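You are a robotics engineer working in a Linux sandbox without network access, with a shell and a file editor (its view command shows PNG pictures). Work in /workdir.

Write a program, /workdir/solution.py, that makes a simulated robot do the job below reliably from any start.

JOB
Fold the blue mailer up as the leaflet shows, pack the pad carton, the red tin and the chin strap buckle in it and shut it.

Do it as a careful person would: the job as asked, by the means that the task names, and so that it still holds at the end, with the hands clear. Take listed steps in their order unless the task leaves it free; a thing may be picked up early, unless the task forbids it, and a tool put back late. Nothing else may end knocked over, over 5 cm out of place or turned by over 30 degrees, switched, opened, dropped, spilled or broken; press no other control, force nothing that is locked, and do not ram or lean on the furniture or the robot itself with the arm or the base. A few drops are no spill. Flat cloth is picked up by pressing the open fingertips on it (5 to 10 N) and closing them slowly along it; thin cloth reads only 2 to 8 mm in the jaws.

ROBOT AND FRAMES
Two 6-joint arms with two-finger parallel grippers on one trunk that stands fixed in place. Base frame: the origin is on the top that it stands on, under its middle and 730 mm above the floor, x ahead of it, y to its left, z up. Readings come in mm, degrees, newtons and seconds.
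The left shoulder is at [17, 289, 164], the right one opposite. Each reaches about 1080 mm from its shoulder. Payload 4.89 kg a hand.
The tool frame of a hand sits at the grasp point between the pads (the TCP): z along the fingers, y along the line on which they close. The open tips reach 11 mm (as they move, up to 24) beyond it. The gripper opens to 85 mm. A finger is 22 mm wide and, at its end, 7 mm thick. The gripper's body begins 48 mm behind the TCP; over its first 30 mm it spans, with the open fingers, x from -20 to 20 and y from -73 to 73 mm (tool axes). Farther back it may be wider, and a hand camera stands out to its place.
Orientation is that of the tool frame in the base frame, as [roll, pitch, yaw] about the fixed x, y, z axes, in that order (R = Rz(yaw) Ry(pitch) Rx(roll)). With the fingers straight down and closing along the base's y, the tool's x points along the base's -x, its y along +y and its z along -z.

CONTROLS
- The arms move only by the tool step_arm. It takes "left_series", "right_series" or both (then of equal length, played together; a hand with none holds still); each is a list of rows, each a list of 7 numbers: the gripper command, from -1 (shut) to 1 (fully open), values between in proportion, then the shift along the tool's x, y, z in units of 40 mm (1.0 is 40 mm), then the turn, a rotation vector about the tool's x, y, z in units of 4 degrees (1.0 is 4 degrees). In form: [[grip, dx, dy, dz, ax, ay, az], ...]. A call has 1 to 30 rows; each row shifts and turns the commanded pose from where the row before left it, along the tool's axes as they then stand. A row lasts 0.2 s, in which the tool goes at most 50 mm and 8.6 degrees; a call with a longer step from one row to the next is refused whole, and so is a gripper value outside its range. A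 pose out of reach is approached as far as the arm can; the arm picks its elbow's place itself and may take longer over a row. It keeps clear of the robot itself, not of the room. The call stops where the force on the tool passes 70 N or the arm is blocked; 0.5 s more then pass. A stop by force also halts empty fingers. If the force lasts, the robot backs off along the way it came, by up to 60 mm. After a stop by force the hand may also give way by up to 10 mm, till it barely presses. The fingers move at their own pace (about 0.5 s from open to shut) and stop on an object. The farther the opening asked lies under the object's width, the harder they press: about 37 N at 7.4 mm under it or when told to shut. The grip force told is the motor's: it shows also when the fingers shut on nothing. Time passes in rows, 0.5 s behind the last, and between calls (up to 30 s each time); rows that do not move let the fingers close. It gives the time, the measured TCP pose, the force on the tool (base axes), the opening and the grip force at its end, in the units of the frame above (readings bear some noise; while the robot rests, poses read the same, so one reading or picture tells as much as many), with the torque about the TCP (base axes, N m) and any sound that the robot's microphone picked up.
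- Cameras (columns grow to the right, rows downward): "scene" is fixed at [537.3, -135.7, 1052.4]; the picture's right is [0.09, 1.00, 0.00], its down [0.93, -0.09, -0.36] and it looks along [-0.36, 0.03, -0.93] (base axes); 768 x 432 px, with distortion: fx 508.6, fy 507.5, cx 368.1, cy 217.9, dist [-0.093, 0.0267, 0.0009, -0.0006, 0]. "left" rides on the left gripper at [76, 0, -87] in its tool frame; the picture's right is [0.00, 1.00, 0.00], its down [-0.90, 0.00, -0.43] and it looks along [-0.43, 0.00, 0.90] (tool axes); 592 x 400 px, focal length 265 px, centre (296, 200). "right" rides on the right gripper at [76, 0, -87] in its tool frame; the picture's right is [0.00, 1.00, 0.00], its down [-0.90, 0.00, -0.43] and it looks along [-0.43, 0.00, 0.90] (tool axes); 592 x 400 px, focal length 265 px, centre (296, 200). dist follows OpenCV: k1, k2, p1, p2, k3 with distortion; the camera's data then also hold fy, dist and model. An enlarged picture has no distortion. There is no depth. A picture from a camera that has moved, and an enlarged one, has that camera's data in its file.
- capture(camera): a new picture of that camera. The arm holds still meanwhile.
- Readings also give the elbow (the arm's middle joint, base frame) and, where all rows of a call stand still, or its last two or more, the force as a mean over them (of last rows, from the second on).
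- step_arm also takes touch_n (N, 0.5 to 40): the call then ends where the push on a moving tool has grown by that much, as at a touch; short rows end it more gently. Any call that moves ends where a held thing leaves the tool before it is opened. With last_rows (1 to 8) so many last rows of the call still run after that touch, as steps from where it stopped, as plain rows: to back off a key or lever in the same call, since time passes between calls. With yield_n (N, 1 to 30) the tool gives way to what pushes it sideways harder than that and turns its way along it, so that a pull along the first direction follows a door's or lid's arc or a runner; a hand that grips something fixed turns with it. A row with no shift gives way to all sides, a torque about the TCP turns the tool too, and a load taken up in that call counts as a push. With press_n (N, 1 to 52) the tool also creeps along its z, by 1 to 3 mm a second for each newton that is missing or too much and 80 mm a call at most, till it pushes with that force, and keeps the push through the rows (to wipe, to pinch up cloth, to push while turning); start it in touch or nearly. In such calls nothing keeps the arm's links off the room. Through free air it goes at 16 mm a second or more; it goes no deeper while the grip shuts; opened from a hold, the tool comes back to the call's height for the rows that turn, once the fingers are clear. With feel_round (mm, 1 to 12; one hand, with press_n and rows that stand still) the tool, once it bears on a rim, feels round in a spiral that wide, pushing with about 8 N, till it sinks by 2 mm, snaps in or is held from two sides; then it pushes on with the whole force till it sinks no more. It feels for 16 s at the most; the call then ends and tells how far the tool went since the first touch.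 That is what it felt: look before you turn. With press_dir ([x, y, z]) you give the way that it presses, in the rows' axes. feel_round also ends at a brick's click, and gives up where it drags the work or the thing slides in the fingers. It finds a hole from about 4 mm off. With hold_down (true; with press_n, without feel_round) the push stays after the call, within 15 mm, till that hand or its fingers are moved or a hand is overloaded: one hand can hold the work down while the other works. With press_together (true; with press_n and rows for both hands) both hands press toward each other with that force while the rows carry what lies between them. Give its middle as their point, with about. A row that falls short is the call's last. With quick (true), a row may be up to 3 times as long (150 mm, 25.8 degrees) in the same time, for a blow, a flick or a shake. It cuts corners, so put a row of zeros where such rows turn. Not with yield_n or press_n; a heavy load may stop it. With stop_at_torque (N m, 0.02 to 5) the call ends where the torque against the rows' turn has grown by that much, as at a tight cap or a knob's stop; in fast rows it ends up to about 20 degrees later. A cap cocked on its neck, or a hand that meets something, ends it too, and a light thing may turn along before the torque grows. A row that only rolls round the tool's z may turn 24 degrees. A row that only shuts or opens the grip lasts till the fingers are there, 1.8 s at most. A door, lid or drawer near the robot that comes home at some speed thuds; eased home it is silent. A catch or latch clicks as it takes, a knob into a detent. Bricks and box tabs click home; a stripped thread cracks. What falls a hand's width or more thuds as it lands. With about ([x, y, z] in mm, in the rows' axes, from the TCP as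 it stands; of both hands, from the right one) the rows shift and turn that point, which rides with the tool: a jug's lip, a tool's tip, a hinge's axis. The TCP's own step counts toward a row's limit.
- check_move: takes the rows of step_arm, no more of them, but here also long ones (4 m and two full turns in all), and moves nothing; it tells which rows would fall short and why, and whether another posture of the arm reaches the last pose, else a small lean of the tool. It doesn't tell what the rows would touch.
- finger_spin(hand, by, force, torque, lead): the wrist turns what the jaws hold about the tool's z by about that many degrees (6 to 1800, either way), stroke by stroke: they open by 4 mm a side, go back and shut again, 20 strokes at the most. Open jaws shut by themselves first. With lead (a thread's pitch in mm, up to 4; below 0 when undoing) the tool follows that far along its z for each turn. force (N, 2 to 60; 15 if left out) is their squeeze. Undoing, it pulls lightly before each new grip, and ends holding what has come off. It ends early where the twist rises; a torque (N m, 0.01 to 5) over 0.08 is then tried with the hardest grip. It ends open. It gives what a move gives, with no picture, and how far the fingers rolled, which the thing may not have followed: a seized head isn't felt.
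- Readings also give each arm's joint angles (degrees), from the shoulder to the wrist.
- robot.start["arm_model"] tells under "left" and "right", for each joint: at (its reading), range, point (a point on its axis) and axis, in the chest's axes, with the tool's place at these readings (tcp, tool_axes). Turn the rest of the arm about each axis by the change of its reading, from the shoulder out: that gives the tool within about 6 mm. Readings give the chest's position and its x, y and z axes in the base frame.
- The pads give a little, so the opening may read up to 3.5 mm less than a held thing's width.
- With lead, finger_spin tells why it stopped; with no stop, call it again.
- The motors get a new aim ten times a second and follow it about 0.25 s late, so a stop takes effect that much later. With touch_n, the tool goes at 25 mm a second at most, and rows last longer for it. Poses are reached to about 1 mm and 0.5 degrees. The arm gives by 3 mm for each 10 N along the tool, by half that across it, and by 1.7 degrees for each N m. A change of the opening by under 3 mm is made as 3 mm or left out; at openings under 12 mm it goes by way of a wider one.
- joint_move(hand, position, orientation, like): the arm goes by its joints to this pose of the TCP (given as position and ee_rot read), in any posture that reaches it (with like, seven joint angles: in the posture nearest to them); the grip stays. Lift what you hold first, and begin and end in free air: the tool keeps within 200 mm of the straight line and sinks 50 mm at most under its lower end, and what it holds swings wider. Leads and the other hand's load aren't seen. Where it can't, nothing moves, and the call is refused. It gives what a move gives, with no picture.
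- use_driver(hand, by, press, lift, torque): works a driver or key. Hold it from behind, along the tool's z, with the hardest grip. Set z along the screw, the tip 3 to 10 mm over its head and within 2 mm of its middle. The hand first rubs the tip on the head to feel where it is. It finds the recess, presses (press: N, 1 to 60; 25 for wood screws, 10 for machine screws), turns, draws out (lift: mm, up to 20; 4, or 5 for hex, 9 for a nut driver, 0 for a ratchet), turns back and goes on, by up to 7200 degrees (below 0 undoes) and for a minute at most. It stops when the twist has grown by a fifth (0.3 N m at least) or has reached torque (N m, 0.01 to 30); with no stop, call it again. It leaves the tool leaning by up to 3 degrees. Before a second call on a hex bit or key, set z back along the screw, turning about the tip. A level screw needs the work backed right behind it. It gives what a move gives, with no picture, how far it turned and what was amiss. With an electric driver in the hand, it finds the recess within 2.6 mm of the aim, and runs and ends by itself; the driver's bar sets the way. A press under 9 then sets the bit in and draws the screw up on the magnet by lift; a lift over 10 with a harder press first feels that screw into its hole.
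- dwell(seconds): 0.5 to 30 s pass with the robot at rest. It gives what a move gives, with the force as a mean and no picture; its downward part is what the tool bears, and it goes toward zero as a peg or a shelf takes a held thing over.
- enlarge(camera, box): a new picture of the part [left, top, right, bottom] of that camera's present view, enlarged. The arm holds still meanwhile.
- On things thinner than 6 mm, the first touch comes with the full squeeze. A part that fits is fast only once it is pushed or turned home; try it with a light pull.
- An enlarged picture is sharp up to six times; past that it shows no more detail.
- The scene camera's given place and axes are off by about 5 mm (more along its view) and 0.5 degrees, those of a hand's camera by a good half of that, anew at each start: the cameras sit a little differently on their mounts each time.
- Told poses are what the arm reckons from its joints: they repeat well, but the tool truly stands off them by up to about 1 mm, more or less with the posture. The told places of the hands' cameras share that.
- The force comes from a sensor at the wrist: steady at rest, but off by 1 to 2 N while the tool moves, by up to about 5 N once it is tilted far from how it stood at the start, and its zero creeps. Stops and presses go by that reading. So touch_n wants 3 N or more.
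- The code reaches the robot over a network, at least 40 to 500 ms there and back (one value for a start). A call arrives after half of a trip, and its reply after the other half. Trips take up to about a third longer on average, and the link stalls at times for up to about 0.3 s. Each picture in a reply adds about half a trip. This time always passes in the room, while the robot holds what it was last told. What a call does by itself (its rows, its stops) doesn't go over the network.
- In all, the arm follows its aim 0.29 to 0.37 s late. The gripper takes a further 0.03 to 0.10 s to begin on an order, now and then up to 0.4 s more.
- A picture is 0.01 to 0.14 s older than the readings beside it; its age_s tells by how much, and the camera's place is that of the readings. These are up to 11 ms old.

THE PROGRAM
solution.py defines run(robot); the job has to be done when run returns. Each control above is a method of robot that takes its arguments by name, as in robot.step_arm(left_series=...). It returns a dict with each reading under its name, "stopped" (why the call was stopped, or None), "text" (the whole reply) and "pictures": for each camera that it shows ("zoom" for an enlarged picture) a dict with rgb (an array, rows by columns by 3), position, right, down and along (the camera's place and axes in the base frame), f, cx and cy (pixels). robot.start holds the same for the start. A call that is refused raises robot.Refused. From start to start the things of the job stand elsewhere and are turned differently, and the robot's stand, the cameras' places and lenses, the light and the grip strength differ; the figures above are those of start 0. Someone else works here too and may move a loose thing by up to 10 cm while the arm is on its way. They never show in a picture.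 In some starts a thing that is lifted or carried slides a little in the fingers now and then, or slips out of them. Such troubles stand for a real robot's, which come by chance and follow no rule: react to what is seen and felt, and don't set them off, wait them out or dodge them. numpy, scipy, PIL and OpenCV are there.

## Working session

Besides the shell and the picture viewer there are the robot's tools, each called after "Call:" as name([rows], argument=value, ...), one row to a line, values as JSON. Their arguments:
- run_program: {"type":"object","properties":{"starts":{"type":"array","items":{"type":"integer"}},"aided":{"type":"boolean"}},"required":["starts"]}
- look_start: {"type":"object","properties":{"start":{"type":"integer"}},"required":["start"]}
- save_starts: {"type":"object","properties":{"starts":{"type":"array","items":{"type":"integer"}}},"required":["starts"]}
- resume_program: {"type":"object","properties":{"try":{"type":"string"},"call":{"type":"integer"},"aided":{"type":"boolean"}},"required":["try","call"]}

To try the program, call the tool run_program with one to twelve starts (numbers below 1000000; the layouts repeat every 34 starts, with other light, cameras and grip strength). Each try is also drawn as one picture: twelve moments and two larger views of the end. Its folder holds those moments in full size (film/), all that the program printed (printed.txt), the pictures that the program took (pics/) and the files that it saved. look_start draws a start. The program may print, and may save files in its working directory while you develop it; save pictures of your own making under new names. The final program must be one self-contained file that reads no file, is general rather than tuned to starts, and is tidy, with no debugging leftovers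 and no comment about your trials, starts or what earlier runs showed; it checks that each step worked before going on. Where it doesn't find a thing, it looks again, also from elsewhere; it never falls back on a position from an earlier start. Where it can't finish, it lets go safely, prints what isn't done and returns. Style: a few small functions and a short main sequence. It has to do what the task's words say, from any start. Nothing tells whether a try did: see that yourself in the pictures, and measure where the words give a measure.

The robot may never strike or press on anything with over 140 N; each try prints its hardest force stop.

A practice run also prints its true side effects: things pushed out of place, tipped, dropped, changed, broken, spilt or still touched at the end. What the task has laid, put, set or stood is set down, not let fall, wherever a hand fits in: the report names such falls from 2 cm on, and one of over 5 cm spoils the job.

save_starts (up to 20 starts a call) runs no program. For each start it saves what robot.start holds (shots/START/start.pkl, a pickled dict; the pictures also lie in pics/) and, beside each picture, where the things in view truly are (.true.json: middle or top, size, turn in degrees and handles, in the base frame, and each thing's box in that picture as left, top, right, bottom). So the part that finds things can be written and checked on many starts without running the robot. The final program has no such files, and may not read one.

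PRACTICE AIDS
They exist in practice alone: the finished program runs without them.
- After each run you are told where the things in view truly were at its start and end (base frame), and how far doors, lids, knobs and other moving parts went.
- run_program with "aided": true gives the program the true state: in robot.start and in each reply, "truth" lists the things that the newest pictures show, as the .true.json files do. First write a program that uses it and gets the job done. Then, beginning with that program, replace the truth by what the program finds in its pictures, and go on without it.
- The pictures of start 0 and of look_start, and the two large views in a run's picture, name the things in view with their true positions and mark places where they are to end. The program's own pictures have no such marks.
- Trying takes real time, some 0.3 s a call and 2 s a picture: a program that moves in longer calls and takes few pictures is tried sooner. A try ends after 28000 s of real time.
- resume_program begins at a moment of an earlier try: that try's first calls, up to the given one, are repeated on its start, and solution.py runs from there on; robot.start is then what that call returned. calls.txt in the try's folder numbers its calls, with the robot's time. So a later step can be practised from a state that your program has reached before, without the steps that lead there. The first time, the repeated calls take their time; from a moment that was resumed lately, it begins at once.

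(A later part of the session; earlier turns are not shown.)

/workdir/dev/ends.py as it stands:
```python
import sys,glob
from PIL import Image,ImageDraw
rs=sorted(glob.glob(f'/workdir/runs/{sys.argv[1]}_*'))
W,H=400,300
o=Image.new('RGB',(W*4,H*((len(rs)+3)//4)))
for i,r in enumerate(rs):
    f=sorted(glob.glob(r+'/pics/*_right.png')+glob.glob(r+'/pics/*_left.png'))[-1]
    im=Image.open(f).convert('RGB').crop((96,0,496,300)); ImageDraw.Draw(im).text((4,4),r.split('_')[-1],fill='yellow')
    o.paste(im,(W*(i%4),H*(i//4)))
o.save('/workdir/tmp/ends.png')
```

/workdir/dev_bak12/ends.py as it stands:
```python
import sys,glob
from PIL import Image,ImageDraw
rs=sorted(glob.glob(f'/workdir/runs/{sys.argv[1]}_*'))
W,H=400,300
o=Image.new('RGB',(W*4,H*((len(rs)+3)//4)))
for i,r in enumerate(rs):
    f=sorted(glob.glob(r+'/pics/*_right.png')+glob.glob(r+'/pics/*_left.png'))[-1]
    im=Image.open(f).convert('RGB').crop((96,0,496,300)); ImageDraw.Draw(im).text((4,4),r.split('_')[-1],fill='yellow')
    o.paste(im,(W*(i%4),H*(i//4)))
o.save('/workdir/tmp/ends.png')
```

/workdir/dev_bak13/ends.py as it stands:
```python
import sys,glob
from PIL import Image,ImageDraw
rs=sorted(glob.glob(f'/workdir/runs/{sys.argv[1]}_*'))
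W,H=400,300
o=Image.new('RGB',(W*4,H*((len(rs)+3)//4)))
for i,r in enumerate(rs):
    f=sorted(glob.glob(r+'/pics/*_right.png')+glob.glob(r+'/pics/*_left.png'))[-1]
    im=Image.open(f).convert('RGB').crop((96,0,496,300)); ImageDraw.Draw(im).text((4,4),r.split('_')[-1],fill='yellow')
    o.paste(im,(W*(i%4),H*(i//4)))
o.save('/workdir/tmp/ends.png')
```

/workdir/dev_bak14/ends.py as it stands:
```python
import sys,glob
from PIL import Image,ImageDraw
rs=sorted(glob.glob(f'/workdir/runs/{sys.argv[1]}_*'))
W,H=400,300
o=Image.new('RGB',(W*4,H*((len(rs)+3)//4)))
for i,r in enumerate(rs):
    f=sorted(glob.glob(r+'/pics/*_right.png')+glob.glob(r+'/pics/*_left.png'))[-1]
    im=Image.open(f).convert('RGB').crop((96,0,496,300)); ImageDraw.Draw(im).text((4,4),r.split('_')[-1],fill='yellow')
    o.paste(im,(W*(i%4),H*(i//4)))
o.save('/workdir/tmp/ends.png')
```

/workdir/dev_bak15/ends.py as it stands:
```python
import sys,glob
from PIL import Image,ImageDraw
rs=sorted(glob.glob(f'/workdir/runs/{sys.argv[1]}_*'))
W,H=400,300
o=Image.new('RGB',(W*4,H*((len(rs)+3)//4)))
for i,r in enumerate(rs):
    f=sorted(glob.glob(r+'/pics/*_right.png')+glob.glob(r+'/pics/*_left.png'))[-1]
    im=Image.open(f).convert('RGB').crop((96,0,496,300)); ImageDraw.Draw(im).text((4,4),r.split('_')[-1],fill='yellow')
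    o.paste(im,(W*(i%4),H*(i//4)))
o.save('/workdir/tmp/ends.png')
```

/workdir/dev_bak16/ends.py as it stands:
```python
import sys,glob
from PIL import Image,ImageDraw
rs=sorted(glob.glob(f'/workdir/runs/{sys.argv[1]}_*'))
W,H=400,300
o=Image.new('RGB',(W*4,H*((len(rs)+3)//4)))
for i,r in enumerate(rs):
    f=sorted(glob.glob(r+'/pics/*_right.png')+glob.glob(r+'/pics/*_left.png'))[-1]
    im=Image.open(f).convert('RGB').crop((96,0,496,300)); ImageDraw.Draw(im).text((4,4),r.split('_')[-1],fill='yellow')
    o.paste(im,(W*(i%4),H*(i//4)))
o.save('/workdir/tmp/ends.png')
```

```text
truly, at the end (base frame, mm): blue mailer middle [307.0, -52.0, 2.0], turned -76.0 degrees; pad carton middle [314.0, -106.0, 12.0], turned 15.0 degrees; blue mailer inside top [311.0, -51.0, 3.0], turned -76.0 degrees; red tin middle [315.0, 9.0, 12.0], turned 83.0 degrees; chin strap buckle middle [298.0, -42.0, 11.0], turned 14.0 degrees; vice screw bar middle [430.0, 428.0, 216.0], turned to -0.0 degrees (shut 0.0, open 200.0); vice jaw middle [430.0, 502.0, 240.0], slid to -0.0 (shut 0.0, open 80.0); blue mailer right wall top middle [328.0, -140.0, 64.0], turned to 93.2 degrees (shut 90.0, open 0.0); blue mailer right outer wall middle [329.0, -143.0, 33.0], turned to 89.6 degrees (shut 90.0, open 0.0); blue mailer right lid wing middle [327.0, -131.0, 39.0], turned to 91.5 degrees (shut 90.0, open 0.0); blue mailer right inner wall middle [327.0, -136.0, 33.0], turned to 86.2 degrees (shut 90.0, open 0.0); blue mailer right front ear middle [297.0, -147.0, 32.0], turned to 89.5 degrees (shut 90.0, open 0.0); blue mailer lid middle [307.0, -52.0, 62.0], turned to 91.5 degrees (shut 90.0, open 0.0); blue mailer back wall middle [361.0, -39.0, 33.0], turned to 90.9 degrees (shut 90.0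, open 0.0); blue mailer left wall top middle [285.0, 36.0, 64.0], turned to 92.5 degrees (shut 90.0, open 0.0); blue mailer tuck flap middle [254.0, -65.0, 32.0], turned to 88.1 degrees (shut 90.0, open 0.0)
truly, parts that move: vice screw bar turns from 0 (shut) to 200 (open) degrees: -0 at the start, -0 to -0 on the way, -0 at the end; vice jaw slides from 0 (shut) to 80 (open) mm: -0 at the start, -0 to -0 on the way, -0 at the end; blue mailer right front ear turns from 90 (shut) to 0 (open) degrees: -0 at the start, -25.2 to 145.1 on the way, 89.5 at the end; blue mailer left inner wall turns from 90 (shut) to 0 (open) degrees: 0 at the start, 0 to 110.7 on the way, 86.8 at the end; blue mailer left wall top turns from 90 (shut) to 0 (open) degrees: 0 at the start, -0.7 to 99.5 on the way, 92.5 at the end; blue mailer left front ear turns from 90 (shut) to 0 (open) degrees: -0 at the start, -25.2 to 145.1 on the way, 89.5 at the end; blue mailer left outer wall turns from 90 (shut) to 0 (open) degrees: -0 at the start, -0.1 to 90.4 on the way, 89.6 at the end; blue mailer right outer wall turns from 90 (shut) to 0 (open) degrees: -0 at the start, -0 to 90.4 on the way, 89.6 at the end
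The red tin has slipped from the fingers.
The mailer is folded, packed and shut.

start 556: the program ran to its end; ended at 1060 s after 422 calls; force stops 0; side effects: none; picture: runs/107_start556/film.png
truly, at the start (base frame, mm): blue mailer middle [210.0, 54.0, 2.0], turned 118.0 degrees; pad carton middle [127.0, -238.0, 9.0], turned -128.0 degrees; blue mailer inside top [207.0, 52.0, 3.0], turned 118.0 degrees; red tin middle [213.0, 283.0, 9.0], turned 141.0 degrees; chin strap buckle middle [37.0, 292.0, 8.0], turned -39.0 degrees; vice jaw middle [380.0, 552.0, 240.0], slid to -0.0 (shut 0.0, open 80.0); vice screw bar middle [380.0, 478.0, 216.0], turned to -0.0 degrees (shut 0.0, open 200.0); blue mailer left front ear middle [340.0, -8.0, 2.0], turned to -0.0 degrees (shut 90.0, open 0.0); blue mailer left inner wall middle [300.0, -118.0, 2.0], turned to 0.0 degrees (shut 90.0, open 0.0); blue mailer left wall top middle [284.0, -88.0, 2.0], turned to 0.0 degrees (shut 90.0, open 0.0); blue mailer left outer wall middle [268.0, -57.0, 2.0], turned to -0.0 degrees (shut 90.0, open 0.0); blue mailer front wall middle [288.0, 95.0, 2.0], turned to 0.0 degrees (shut 90.0, open 0.0); sanding block middle [710.0, 678.0, 185.0], turned -6.0 degrees; left finishing bench drawer middle [671.0, 746.0, 48.0], slid to 0.0 (shut 0.0, open 415.0)
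truly, at the end (base frame, mm): blue mailer middle [259.0, -54.0, 2.0], turned -76.0 degrees; pad carton middle [274.0, -103.0, 12.0], turned 18.0 degrees; blue mailer inside top [263.0, -53.0, 3.0], turned -76.0 degrees; red tin middle [268.0, 6.0, 12.0], turned 52.0 degrees; chin strap buckle middle [248.0, -45.0, 11.0], turned -166.0 degrees; vice jaw middle [380.0, 552.0, 240.0], slid to -0.0 (shut 0.0, open 80.0); blue mailer right wall top middle [281.0, -141.0, 64.0], turned to 91.1 degrees (shut 90.0, open 0.0); blue mailer right outer wall middle [282.0, -144.0, 33.0], turned to 89.6 degrees (shut 90.0, open 0.0); blue mailer right lid wing middle [280.0, -133.0, 39.0], turned to 90.9 degrees (shut 90.0, open 0.0); blue mailer right inner wall middle [280.0, -137.0, 33.0], turned to 88.3 degrees (shut 90.0, open 0.0); blue mailer right front ear middle [250.0, -149.0, 32.0], turned to 89.5 degrees (shut 90.0, open 0.0); blue mailer lid middle [260.0, -53.0, 62.0], turned to 91.5 degrees (shut 90.0, open 0.0); blue mailer back wall middle [314.0, -40.0, 33.0], turned to 90.9 degrees (shut 90.0, open 0.0); blue mailer left wall top middle [238.0, 34.0, 64.0], turned to 92.5 degrees (shut 90.0, open 0.0); blue mailer tuck flap middle [207.0, -66.0, 32.0], turned to 88.1 degrees (shut 90.0, open 0.0); blue mailer front wall middle [204.0, -67.0, 33.0], turned to 89.3 degrees (shut 90.0, open 0.0)
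truly, parts that move: vice jaw slides from 0 (shut) to 80 (open) mm: -0 at the start, -0 to -0 on the way, -0 at the end; vice screw bar turns from 0 (shut) to 200 (open) degrees: -0 at the start, -0 to -0 on the way, -0 at the end; blue mailer left front ear turns from 90 (shut) to 0 (open) degrees: -0 at the start, -22.2 to 144.4 on the way, 89.5 at the end; blue mailer left inner wall turns from 90 (shut) to 0 (open) degrees: 0 at the start, 0 to 110 on the way, 86.9 at the end; blue mailer left wall top turns from 90 (shut) to 0 (open) degrees: 0 at the start, -0.6 to 99.4 on the way, 92.5 at the end; blue mailer left outer wall turns from 90 (shut) to 0 (open) degrees: -0 at the start, -0 to 90.4 on the way, 89.6 at the end; blue mailer front wall turns from 90 (shut) to 0 (open) degrees: 0 at the start, 0 to 144.5 on the way, 89.3 at the end; left finishing bench drawer slides from 0 (shut) to 415 (open) mm: 0 at the start, 0 to 0 on the way, 0 at the end
The mailer is folded, packed and shut.

start 557: the program ran to its end; ended at 1086 s after 418 calls; force stops 0; side effects: none; picture: runs/107_start557/film.png
truly, at the start (base frame, mm): blue mailer middle [255.0, -90.0, 2.0], turned 97.0 degrees; pad carton middle [214.0, -405.0, 9.0], turned 38.0 degrees; blue mailer inside top [251.0, -91.0, 3.0], turned 97.0 degrees; red tin middle [219.0, 290.0, 9.0], turned 147.0 degrees; chin strap buckle middle [104.0, 225.0, 8.0], turned 38.0 degrees; vice screw bar middle [430.0, 478.0, 216.0], turned to -0.0 degrees (shut 0.0, open 200.0); blue mailer right front ear middle [326.0, 35.0, 2.0], turned to -0.0 degrees (shut 90.0, open 0.0)
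truly, at the end (base frame, mm): blue mailer middle [309.0, -52.0, 2.0], turned -76.0 degrees; pad carton middle [323.0, -102.0, 12.0], turned -162.0 degrees; blue mailer inside top [313.0, -51.0, 3.0], turned -76.0 degrees; red tin middle [319.0, 9.0, 12.0], turned 59.0 degrees; chin strap buckle middle [298.0, -43.0, 11.0], turned -165.0 degrees; vice screw bar middle [430.0, 478.0, 216.0], turned to -0.0 degrees (shut 0.0, open 200.0); vice jaw middle [430.0, 552.0, 240.0], slid to -0.0 (shut 0.0, open 80.0); blue mailer right wall top middle [331.0, -139.0, 64.0], turned to 93.4 degrees (shut 90.0, open 0.0); blue mailer right outer wall middle [332.0, -143.0, 33.0], turned to 89.6 degrees (shut 90.0, open 0.0); blue mailer right lid wing middle [330.0, -131.0, 39.0], turned to 91.3 degrees (shut 90.0, open 0.0); blue mailer right inner wall middle [330.0, -136.0, 33.0], turned to 85.9 degrees (shut 90.0, open 0.0); blue mailer right front ear middle [300.0, -147.0, 32.0], turned to 89.5 degrees (shut 90.0, open 0.0); blue mailer lid middle [310.0, -52.0, 62.0], turned to 91.5 degrees (shut 90.0, open 0.0); blue mailer back wall middle [364.0, -38.0, 33.0], turned to 90.9 degrees (shut 90.0, open 0.0); blue mailer left wall top middle [287.0, 36.0, 65.0], turned to 90.9 degrees (shut 90.0, open 0.0); blue mailer tuck flap middle [257.0, -65.0, 32.0], turned to 88.1 degrees (shut 90.0, open 0.0)
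truly, parts that move: vice screw bar turns from 0 (shut) to 200 (open) degrees: -0 at the start, -0 to -0 on the way, -0 at the end; blue mailer right front ear turns from 90 (shut) to 0 (open) degrees: -0 at the start, -24.3 to 146.2 on the way, 89.5 at the end; blue mailer left front ear turns from 90 (shut) to 0 (open) degrees: -0 at the start, -24.3 to 144.2 on the way, 89.5 at the end; blue mailer left inner wall turns from 90 (shut) to 0 (open) degrees: 0 at the start, 0 to 108.8 on the way, 88.5 at the end; blue mailer left wall top turns from 90 (shut) to 0 (open) degrees: 0 at the start, -0.7 to 99.5 on the way, 90.9 at the end; blue mailer left outer wall turns from 90 (shut) to 0 (open) degrees: -0 at the start, -0.1 to 90.4 on the way, 89.6 at the end; blue mailer right inner wall turns from 90 (shut) to 0 (open) degrees: 0 at the start, 0 to 109.9 on the way, 85.9 at the end; blue mailer right wall top turns from 90 (shut) to 0 (open) degrees: 0 at the start, 0 to 98.9 on the way, 93.4 at the end
The mailer is folded, packed and shut.

start 558: the program ran to its end; ended at 1150 s after 403 calls; force stops 0; side effects: none; picture: runs/107_start558/film.png
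truly, at the start (base frame, mm): blue mailer middle [246.0, 5.0, 2.0], turned 107.0 degrees; pad carton middle [108.0, -284.0, 9.0], turned 113.0 degrees; blue mailer inside top [242.0, 4.0, 3.0], turned 107.0 degrees; red tin middle [41.0, 171.0, 9.0], turned -130.0 degrees; chin strap buckle middle [230.0, 282.0, 8.0], turned 147.0 degrees; vice screw bar middle [430.0, 478.0, 216.0], turned to -0.0 degrees (shut 0.0, open 200.0); vice jaw middle [430.0, 553.0, 240.0], slid to -0.0 (shut 0.0, open 80.0); sanding block middle [760.0, 678.0, 185.0], turned -6.0 degrees; blue mailer left front ear middle [363.0, -79.0, 2.0], turned to -0.0 degrees (shut 90.0, open 0.0); blue mailer left inner wall middle [304.0, -180.0, 2.0], turned to 0.0 degrees (shut 90.0, open 0.0); blue mailer left wall top middle [294.0, -147.0, 2.0], turned to 0.0 degrees (shut 90.0, open 0.0); blue mailer left outer wall middle [283.0, -114.0, 2.0], turned to -0.0 degrees (shut 90.0, open 0.0); blue mailer front wall middle [330.0, 31.0, 2.0], turned to 0.0 degrees (shut 90.0, open 0.0); left finishing bench drawer middle [721.0, 746.0, 48.0], slid to 0.0 (shut 0.0, open 415.0)
truly, at the end (base frame, mm): blue mailer middle [309.0, -52.0, 2.0], turned -76.0 degrees; pad carton middle [320.0, -105.0, 12.0], turned -162.0 degrees; blue mailer inside top [313.0, -51.0, 3.0], turned -76.0 degrees; red tin middle [317.0, 7.0, 12.0], turned 145.0 degrees; chin strap buckle middle [298.0, -44.0, 11.0], turned 14.0 degrees; vice screw bar middle [430.0, 478.0, 216.0], turned to -0.0 degrees (shut 0.0, open 200.0); vice jaw middle [430.0, 553.0, 240.0], slid to -0.0 (shut 0.0, open 80.0); blue mailer right wall top middle [331.0, -140.0, 65.0], turned to 90.5 degrees (shut 90.0, open 0.0); blue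 mailer right outer wall middle [332.0, -143.0, 33.0], turned to 89.6 degrees (shut 90.0, open 0.0); blue mailer right lid wing middle [330.0, -131.0, 39.0], turned to 90.4 degrees (shut 90.0, open 0.0); blue mailer right inner wall middle [330.0, -136.0, 34.0], turned to 88.8 degrees (shut 90.0, open 0.0); blue mailer right front ear middle [300.0, -147.0, 32.0], turned to 89.5 degrees (shut 90.0, open 0.0); blue mailer lid middle [310.0, -52.0, 62.0], turned to 91.5 degrees (shut 90.0, open 0.0); blue mailer back wall middle [364.0, -39.0, 33.0], turned to 90.9 degrees (shut 90.0, open 0.0); blue mailer left wall top middle [287.0, 35.0, 64.0], turned to 92.9 degrees (shut 90.0, open 0.0); blue mailer tuck flap middle [257.0, -65.0, 32.0], turned to 88.1 degrees (shut 90.0, open 0.0)
truly, parts that move: vice screw bar turns from 0 (shut) to 200 (open) degrees: -0 at the start, -0 to -0 on the way, -0 at the end; vice jaw slides from 0 (shut) to 80 (open) mm: -0 at the start, -0 to -0 on the way, -0 at the end; blue mailer left front ear turns from 90 (shut) to 0 (open) degrees: -0 at the start, -24.8 to 143.9 on the way, 89.5 at the end; blue mailer left inner wall turns from 90 (shut) to 0 (open) degrees: 0 at the start, 0 to 110.9 on the way, 86.5 at the end; blue mailer left wall top turns from 90 (shut) to 0 (open) degrees: 0 at the start, -0.7 to 99.6 on the way, 92.9 at the end; blue mailer left outer wall turns from 90 (shut) to 0 (open) degrees: -0 at the start, -0 to 90.4 on the way, 89.6 at the end; blue mailer front wall turns from 90 (shut) to 0 (open) degrees: 0 at the start, 0 to 145.4 on the way, 89.4 at the end; left finishing bench drawer slides from 0 (shut) to 415 (open) mm: 0 at the start, 0 to 0 on the way, 0 at the end
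The mailer is folded, packed and shut.

start 559: the program ran to its end; ended at 997 s after 429 calls; force stops 0; side effects: none; picture: runs/107_start559/film.png
truly, at the start (base frame, mm): blue mailer middle [255.0, -113.0, 2.0], turned 84.0 degrees; pad carton middle [294.0, -417.0, 9.0], turned -48.0 degrees; blue mailer inside top [251.0, -112.0, 3.0], turned 84.0 degrees; red tin middle [178.0, 269.0, 9.0], turned -111.0 degrees; chin strap buckle middle [58.0, 200.0, 8.0], turned 155.0 degrees; blue mailer left front ear middle [329.0, -237.0, 2.0], turned to -0.0 degrees (shut 90.0, open 0.0); blue mailer left inner wall middle [234.0, -306.0, 2.0], turned to 0.0 degrees (shut 90.0, open 0.0); blue mailer right front ear middle [354.0, -8.0, 2.0], turned to -0.0 degrees (shut 90.0, open 0.0); blue mailer left wall top middle [238.0, -272.0, 2.0], turned to 0.0 degrees (shut 90.0, open 0.0); blue mailer left outer wall middle [241.0, -237.0, 2.0], turned to -0.0 degrees (shut 90.0, open 0.0); blue mailer front wall middle [343.0, -123.0, 2.0], turned to 0.0 degrees (shut 90.0, open 0.0); blue mailer right inner wall middle [277.0, 80.0, 2.0], turned to 0.0 degrees (shut 90.0, open 0.0); blue mailer right wall top middle [273.0, 46.0, 2.0], turned to 0.0 degrees (shut 90.0, open 0.0); blue mailer right outer wall middle [269.0, 11.0, 2.0], turned to -0.0 degrees (shut 90.0, open 0.0)
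truly, at the end (base frame, mm): blue mailer middle [310.0, -50.0, 2.0], turned -76.0 degrees; pad carton middle [324.0, -99.0, 12.0], turned 19.0 degrees; blue mailer inside top [314.0, -49.0, 3.0], turned -76.0 degrees; red tin middle [316.0, 14.0, 12.0], turned 149.0 degrees; chin strap buckle middle [298.0, -39.0, 11.0], turned -162.0 degrees; blue mailer right wall top middle [332.0, -137.0, 64.0], turned to 93.5 degrees (shut 90.0, open 0.0); blue mailer right outer wall middle [333.0, -140.0, 33.0], turned to 89.6 degrees (shut 90.0, open 0.0); blue mailer right lid wing middle [331.0, -129.0, 39.0], turned to 90.5 degrees (shut 90.0, open 0.0); blue mailer right inner wall middle [331.0, -133.0, 33.0], turned to 85.9 degrees (shut 90.0, open 0.0); blue mailer right front ear middle [301.0, -145.0, 32.0], turned to 89.5 degrees (shut 90.0, open 0.0); blue mailer lid middle [311.0, -49.0, 62.0], turned to 91.5 degrees (shut 90.0, open 0.0); blue mailer left wall top middle [288.0, 38.0, 65.0], turned to 90.2 degrees (shut 90.0, open 0.0); blue mailer back wall middle [364.0, -36.0, 33.0], turned to 90.9 degrees (shut 90.0, open 0.0); blue mailer left outer wall middle [287.0, 41.0, 33.0], turned to 89.6 degrees (shut 90.0, open 0.0); blue mailer tuck flap middle [258.0, -63.0, 32.0], turned to 88.1 degrees (shut 90.0, open 0.0); blue mailer front wall middle [255.0, -63.0, 33.0], turned to 89.4 degrees (shut 90.0, open 0.0)
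truly, parts that move: blue mailer left front ear turns from 90 (shut) to 0 (open) degrees: -0 at the start, -24.8 to 145.7 on the way, 89.5 at the end; blue mailer left inner wall turns from 90 (shut) to 0 (open) degrees: 0 at the start, 0 to 110.5 on the way, 89.1 at the end; blue mailer right front ear turns from 90 (shut) to 0 (open) degrees: -0 at the start, -24.8 to 145.4 on the way, 89.5 at the end; blue mailer left wall top turns from 90 (shut) to 0 (open) degrees: 0 at the start, -0.7 to 99.4 on the way, 90.2 at the end; blue mailer left outer wall turns from 90 (shut) to 0 (open) degrees: -0 at the start, -0 to 90.4 on the way, 89.6 at the end; blue mailer front wall turns from 90 (shut) to 0 (open) degrees: 0 at the start, 0 to 145.4 on the way, 89.4 at the end; blue mailer right inner wall turns from 90 (shut) to 0 (open) degrees: 0 at the start, 0 to 109.6 on the way, 85.9 at the end; blue mailer right wall top turns from 90 (shut) to 0 (open) degrees: 0 at the start, 0 to 99.2 on the way, 93.5 at the end
The mailer is folded, packed and shut.

start 560: the program ran to its end; ended at 1060 s after 439 calls; force stops 0; side effects: none; picture: runs/107_start560/film.png
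truly, at the start (base frame, mm): blue mailer middle [265.0, -80.0, 2.0], turned 99.0 degrees; pad carton middle [193.0, -385.0, 9.0], turned -26.0 degrees; blue mailer inside top [261.0, -80.0, 3.0], turned 99.0 degrees; vice screw bar middle [430.0, 378.0, 216.0], turned to -0.0 degrees (shut 0.0, open 200.0); vice jaw middle [430.0, 453.0, 240.0], slid to -0.0 (shut 0.0, open 80.0); blue mailer right front ear middle [332.0, 48.0, 2.0], turned to -0.0 degrees (shut 90.0, open 0.0); blue mailer front wall middle [352.0, -66.0, 2.0], turned to 0.0 degrees (shut 90.0, open 0.0)
truly, at the end (base frame, mm): blue mailer middle [309.0, -51.0, 2.0], turned -76.0 degrees; pad carton middle [322.0, -102.0, 12.0], turned 18.0 degrees; blue mailer inside top [312.0, -50.0, 3.0], turned -76.0 degrees; red tin middle [318.0, 8.0, 12.0], turned 164.0 degrees; chin strap buckle middle [298.0, -42.0, 11.0], turned 14.0 degrees; vice screw bar middle [430.0, 378.0, 216.0], turned to -0.0 degrees (shut 0.0, open 200.0); vice jaw middle [430.0, 453.0, 240.0], slid to -0.0 (shut 0.0, open 80.0); blue mailer right wall top middle [331.0, -139.0, 64.0], turned to 93.3 degrees (shut 90.0, open 0.0); blue mailer right outer wall middle [332.0, -142.0, 33.0], turned to 89.6 degrees (shut 90.0, open 0.0); blue mailer right lid wing middle [330.0, -130.0, 39.0], turned to 90.8 degrees (shut 90.0, open 0.0); blue mailer right inner wall middle [330.0, -135.0, 33.0], turned to 86.0 degrees (shut 90.0, open 0.0); blue mailer right front ear middle [300.0, -146.0, 32.0], turned to 89.5 degrees (shut 90.0, open 0.0); blue mailer lid middle [309.0, -51.0, 62.0], turned to 91.5 degrees (shut 90.0, open 0.0); blue mailer back wall middle [363.0, -38.0, 33.0], turned to 90.9 degrees (shut 90.0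, open 0.0); blue mailer left wall top middle [286.0, 36.0, 64.0], turned to 92.4 degrees (shut 90.0, open 0.0); blue mailer tuck flap middle [256.0, -65.0, 32.0], turned to 88.1 degrees (shut 90.0, open 0.0)
truly, parts that move: vice screw bar turns from 0 (shut) to 200 (open) degrees: -0 at the start, -0 to -0 on the way, -0 at the end; vice jaw slides from 0 (shut) to 80 (open) mm: -0 at the start, -0 to -0 on the way, -0 at the end; blue mailer right front ear turns from 90 (shut) to 0 (open) degrees: -0 at the start, -23.9 to 145.2 on the way, 89.5 at the end; blue mailer front wall turns from 90 (shut) to 0 (open) degrees: 0 at the start, 0 to 145.1 on the way, 89.4 at the end; blue mailer left front ear turns from 90 (shut) to 0 (open) degrees: -0 at the start, -23.9 to 144.3 on the way, 89.5 at the end; blue mailer left inner wall turns from 90 (shut) to 0 (open) degrees: 0 at the start, 0 to 108.3 on the way, 86.9 at the end; blue mailer left wall top turns from 90 (shut) to 0 (open) degrees: 0 at the start, -0.8 to 99.5 on the way, 92.4 at the end; blue mailer left outer wall turns from 90 (shut) to 0 (open) degrees: -0 at the start, -0 to 90.4 on the way, 89.6 at the end
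The mailer is folded, packed and shut.
```

```bash
cd /workdir; python3 dev/ends.py 107; for s in 552 554; do echo == $s; cat runs/107_start$s/printed.txt; grep -n -i "left the tool\|thud\|stopped" runs/107_start$s/calls.txt | head; done; head -c 1200 runs/107_start552/calls.txt
```

```text
== 552
The red tin has slipped from the fingers.
The mailer is folded, packed and shut.
== 554
The red tin has slipped from the fingers.
The mailer is folded, packed and shut.
1 2.5 s step_arm
2 6.1 s step_arm
3 6.2 s capture
4 9.9 s step_arm
5 10.0 s capture
6 13.4 s step_arm
7 13.5 s capture
8 16.8 s step_arm
9 16.9 s capture
10 20.5 s step_arm
11 20.6 s capture
12 24.3 s step_arm
13 24.4 s capture
14 27.8 s step_arm
15 27.9 s capture
16 31.2 s step_arm
17 31.3 s capture
18 44.9 s step_arm
19 50.7 s step_arm
20 52.1 s step_arm
21 58.6 s step_arm
22 58.7 s capture
23 60.4 s step_arm
24 62.5 s step_arm
25 64.5 s step_arm
26 66.0 s step_arm
27 69.8 s step_arm
28 71.3 s step_arm
29 73.3 s step_arm
30 73.4 s capture
31 80.1 s step_arm
32 81.8 s step_arm
33 83.2 s step_arm
34 86.3 s step_arm
35 87.7 s step_arm
36 90.7 s step_arm
37 90.8 s capture
38 92.4 s step_arm
39 94.6 s step_arm
40 96.5 s step_arm
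41 97.9 s step_arm
42 101.6 s step_arm
43 103.1 s step_arm
44 105.1 s step_arm
45 105.2 s capture
46 108.2 s step_arm
47 114.0 s step_arm
48 115.3 s step_arm
49 117.1 s step_arm
50 122.0 s step_arm
51 122.1 s capture
52 128.7 s step_arm
53 130.0 s step_arm
54 132.3 s step_arm
55 133.9 s step_arm
56 135.4 s step_arm
57 137.6 s step_arm
58 139.3 s step_arm
59 141.1 s step_arm
60 142.8 s step_arm
61 144.6 s step_arm
62 146.3 s step_arm
63 147.8 s step_arm
64 149.
```

View /workdir/tmp/ends.png

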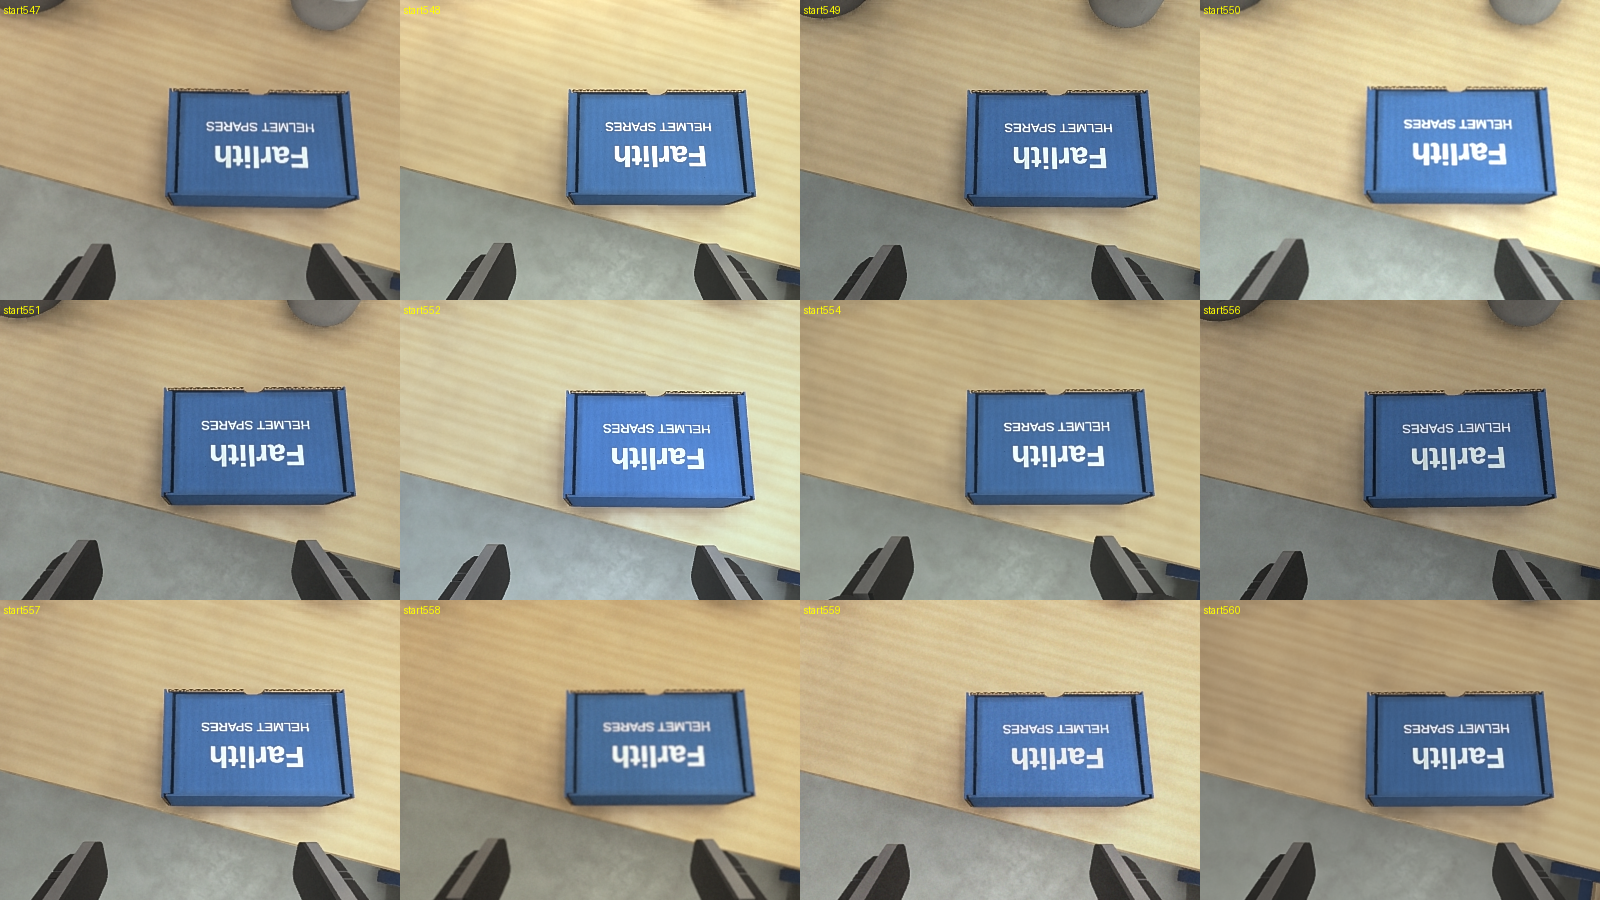

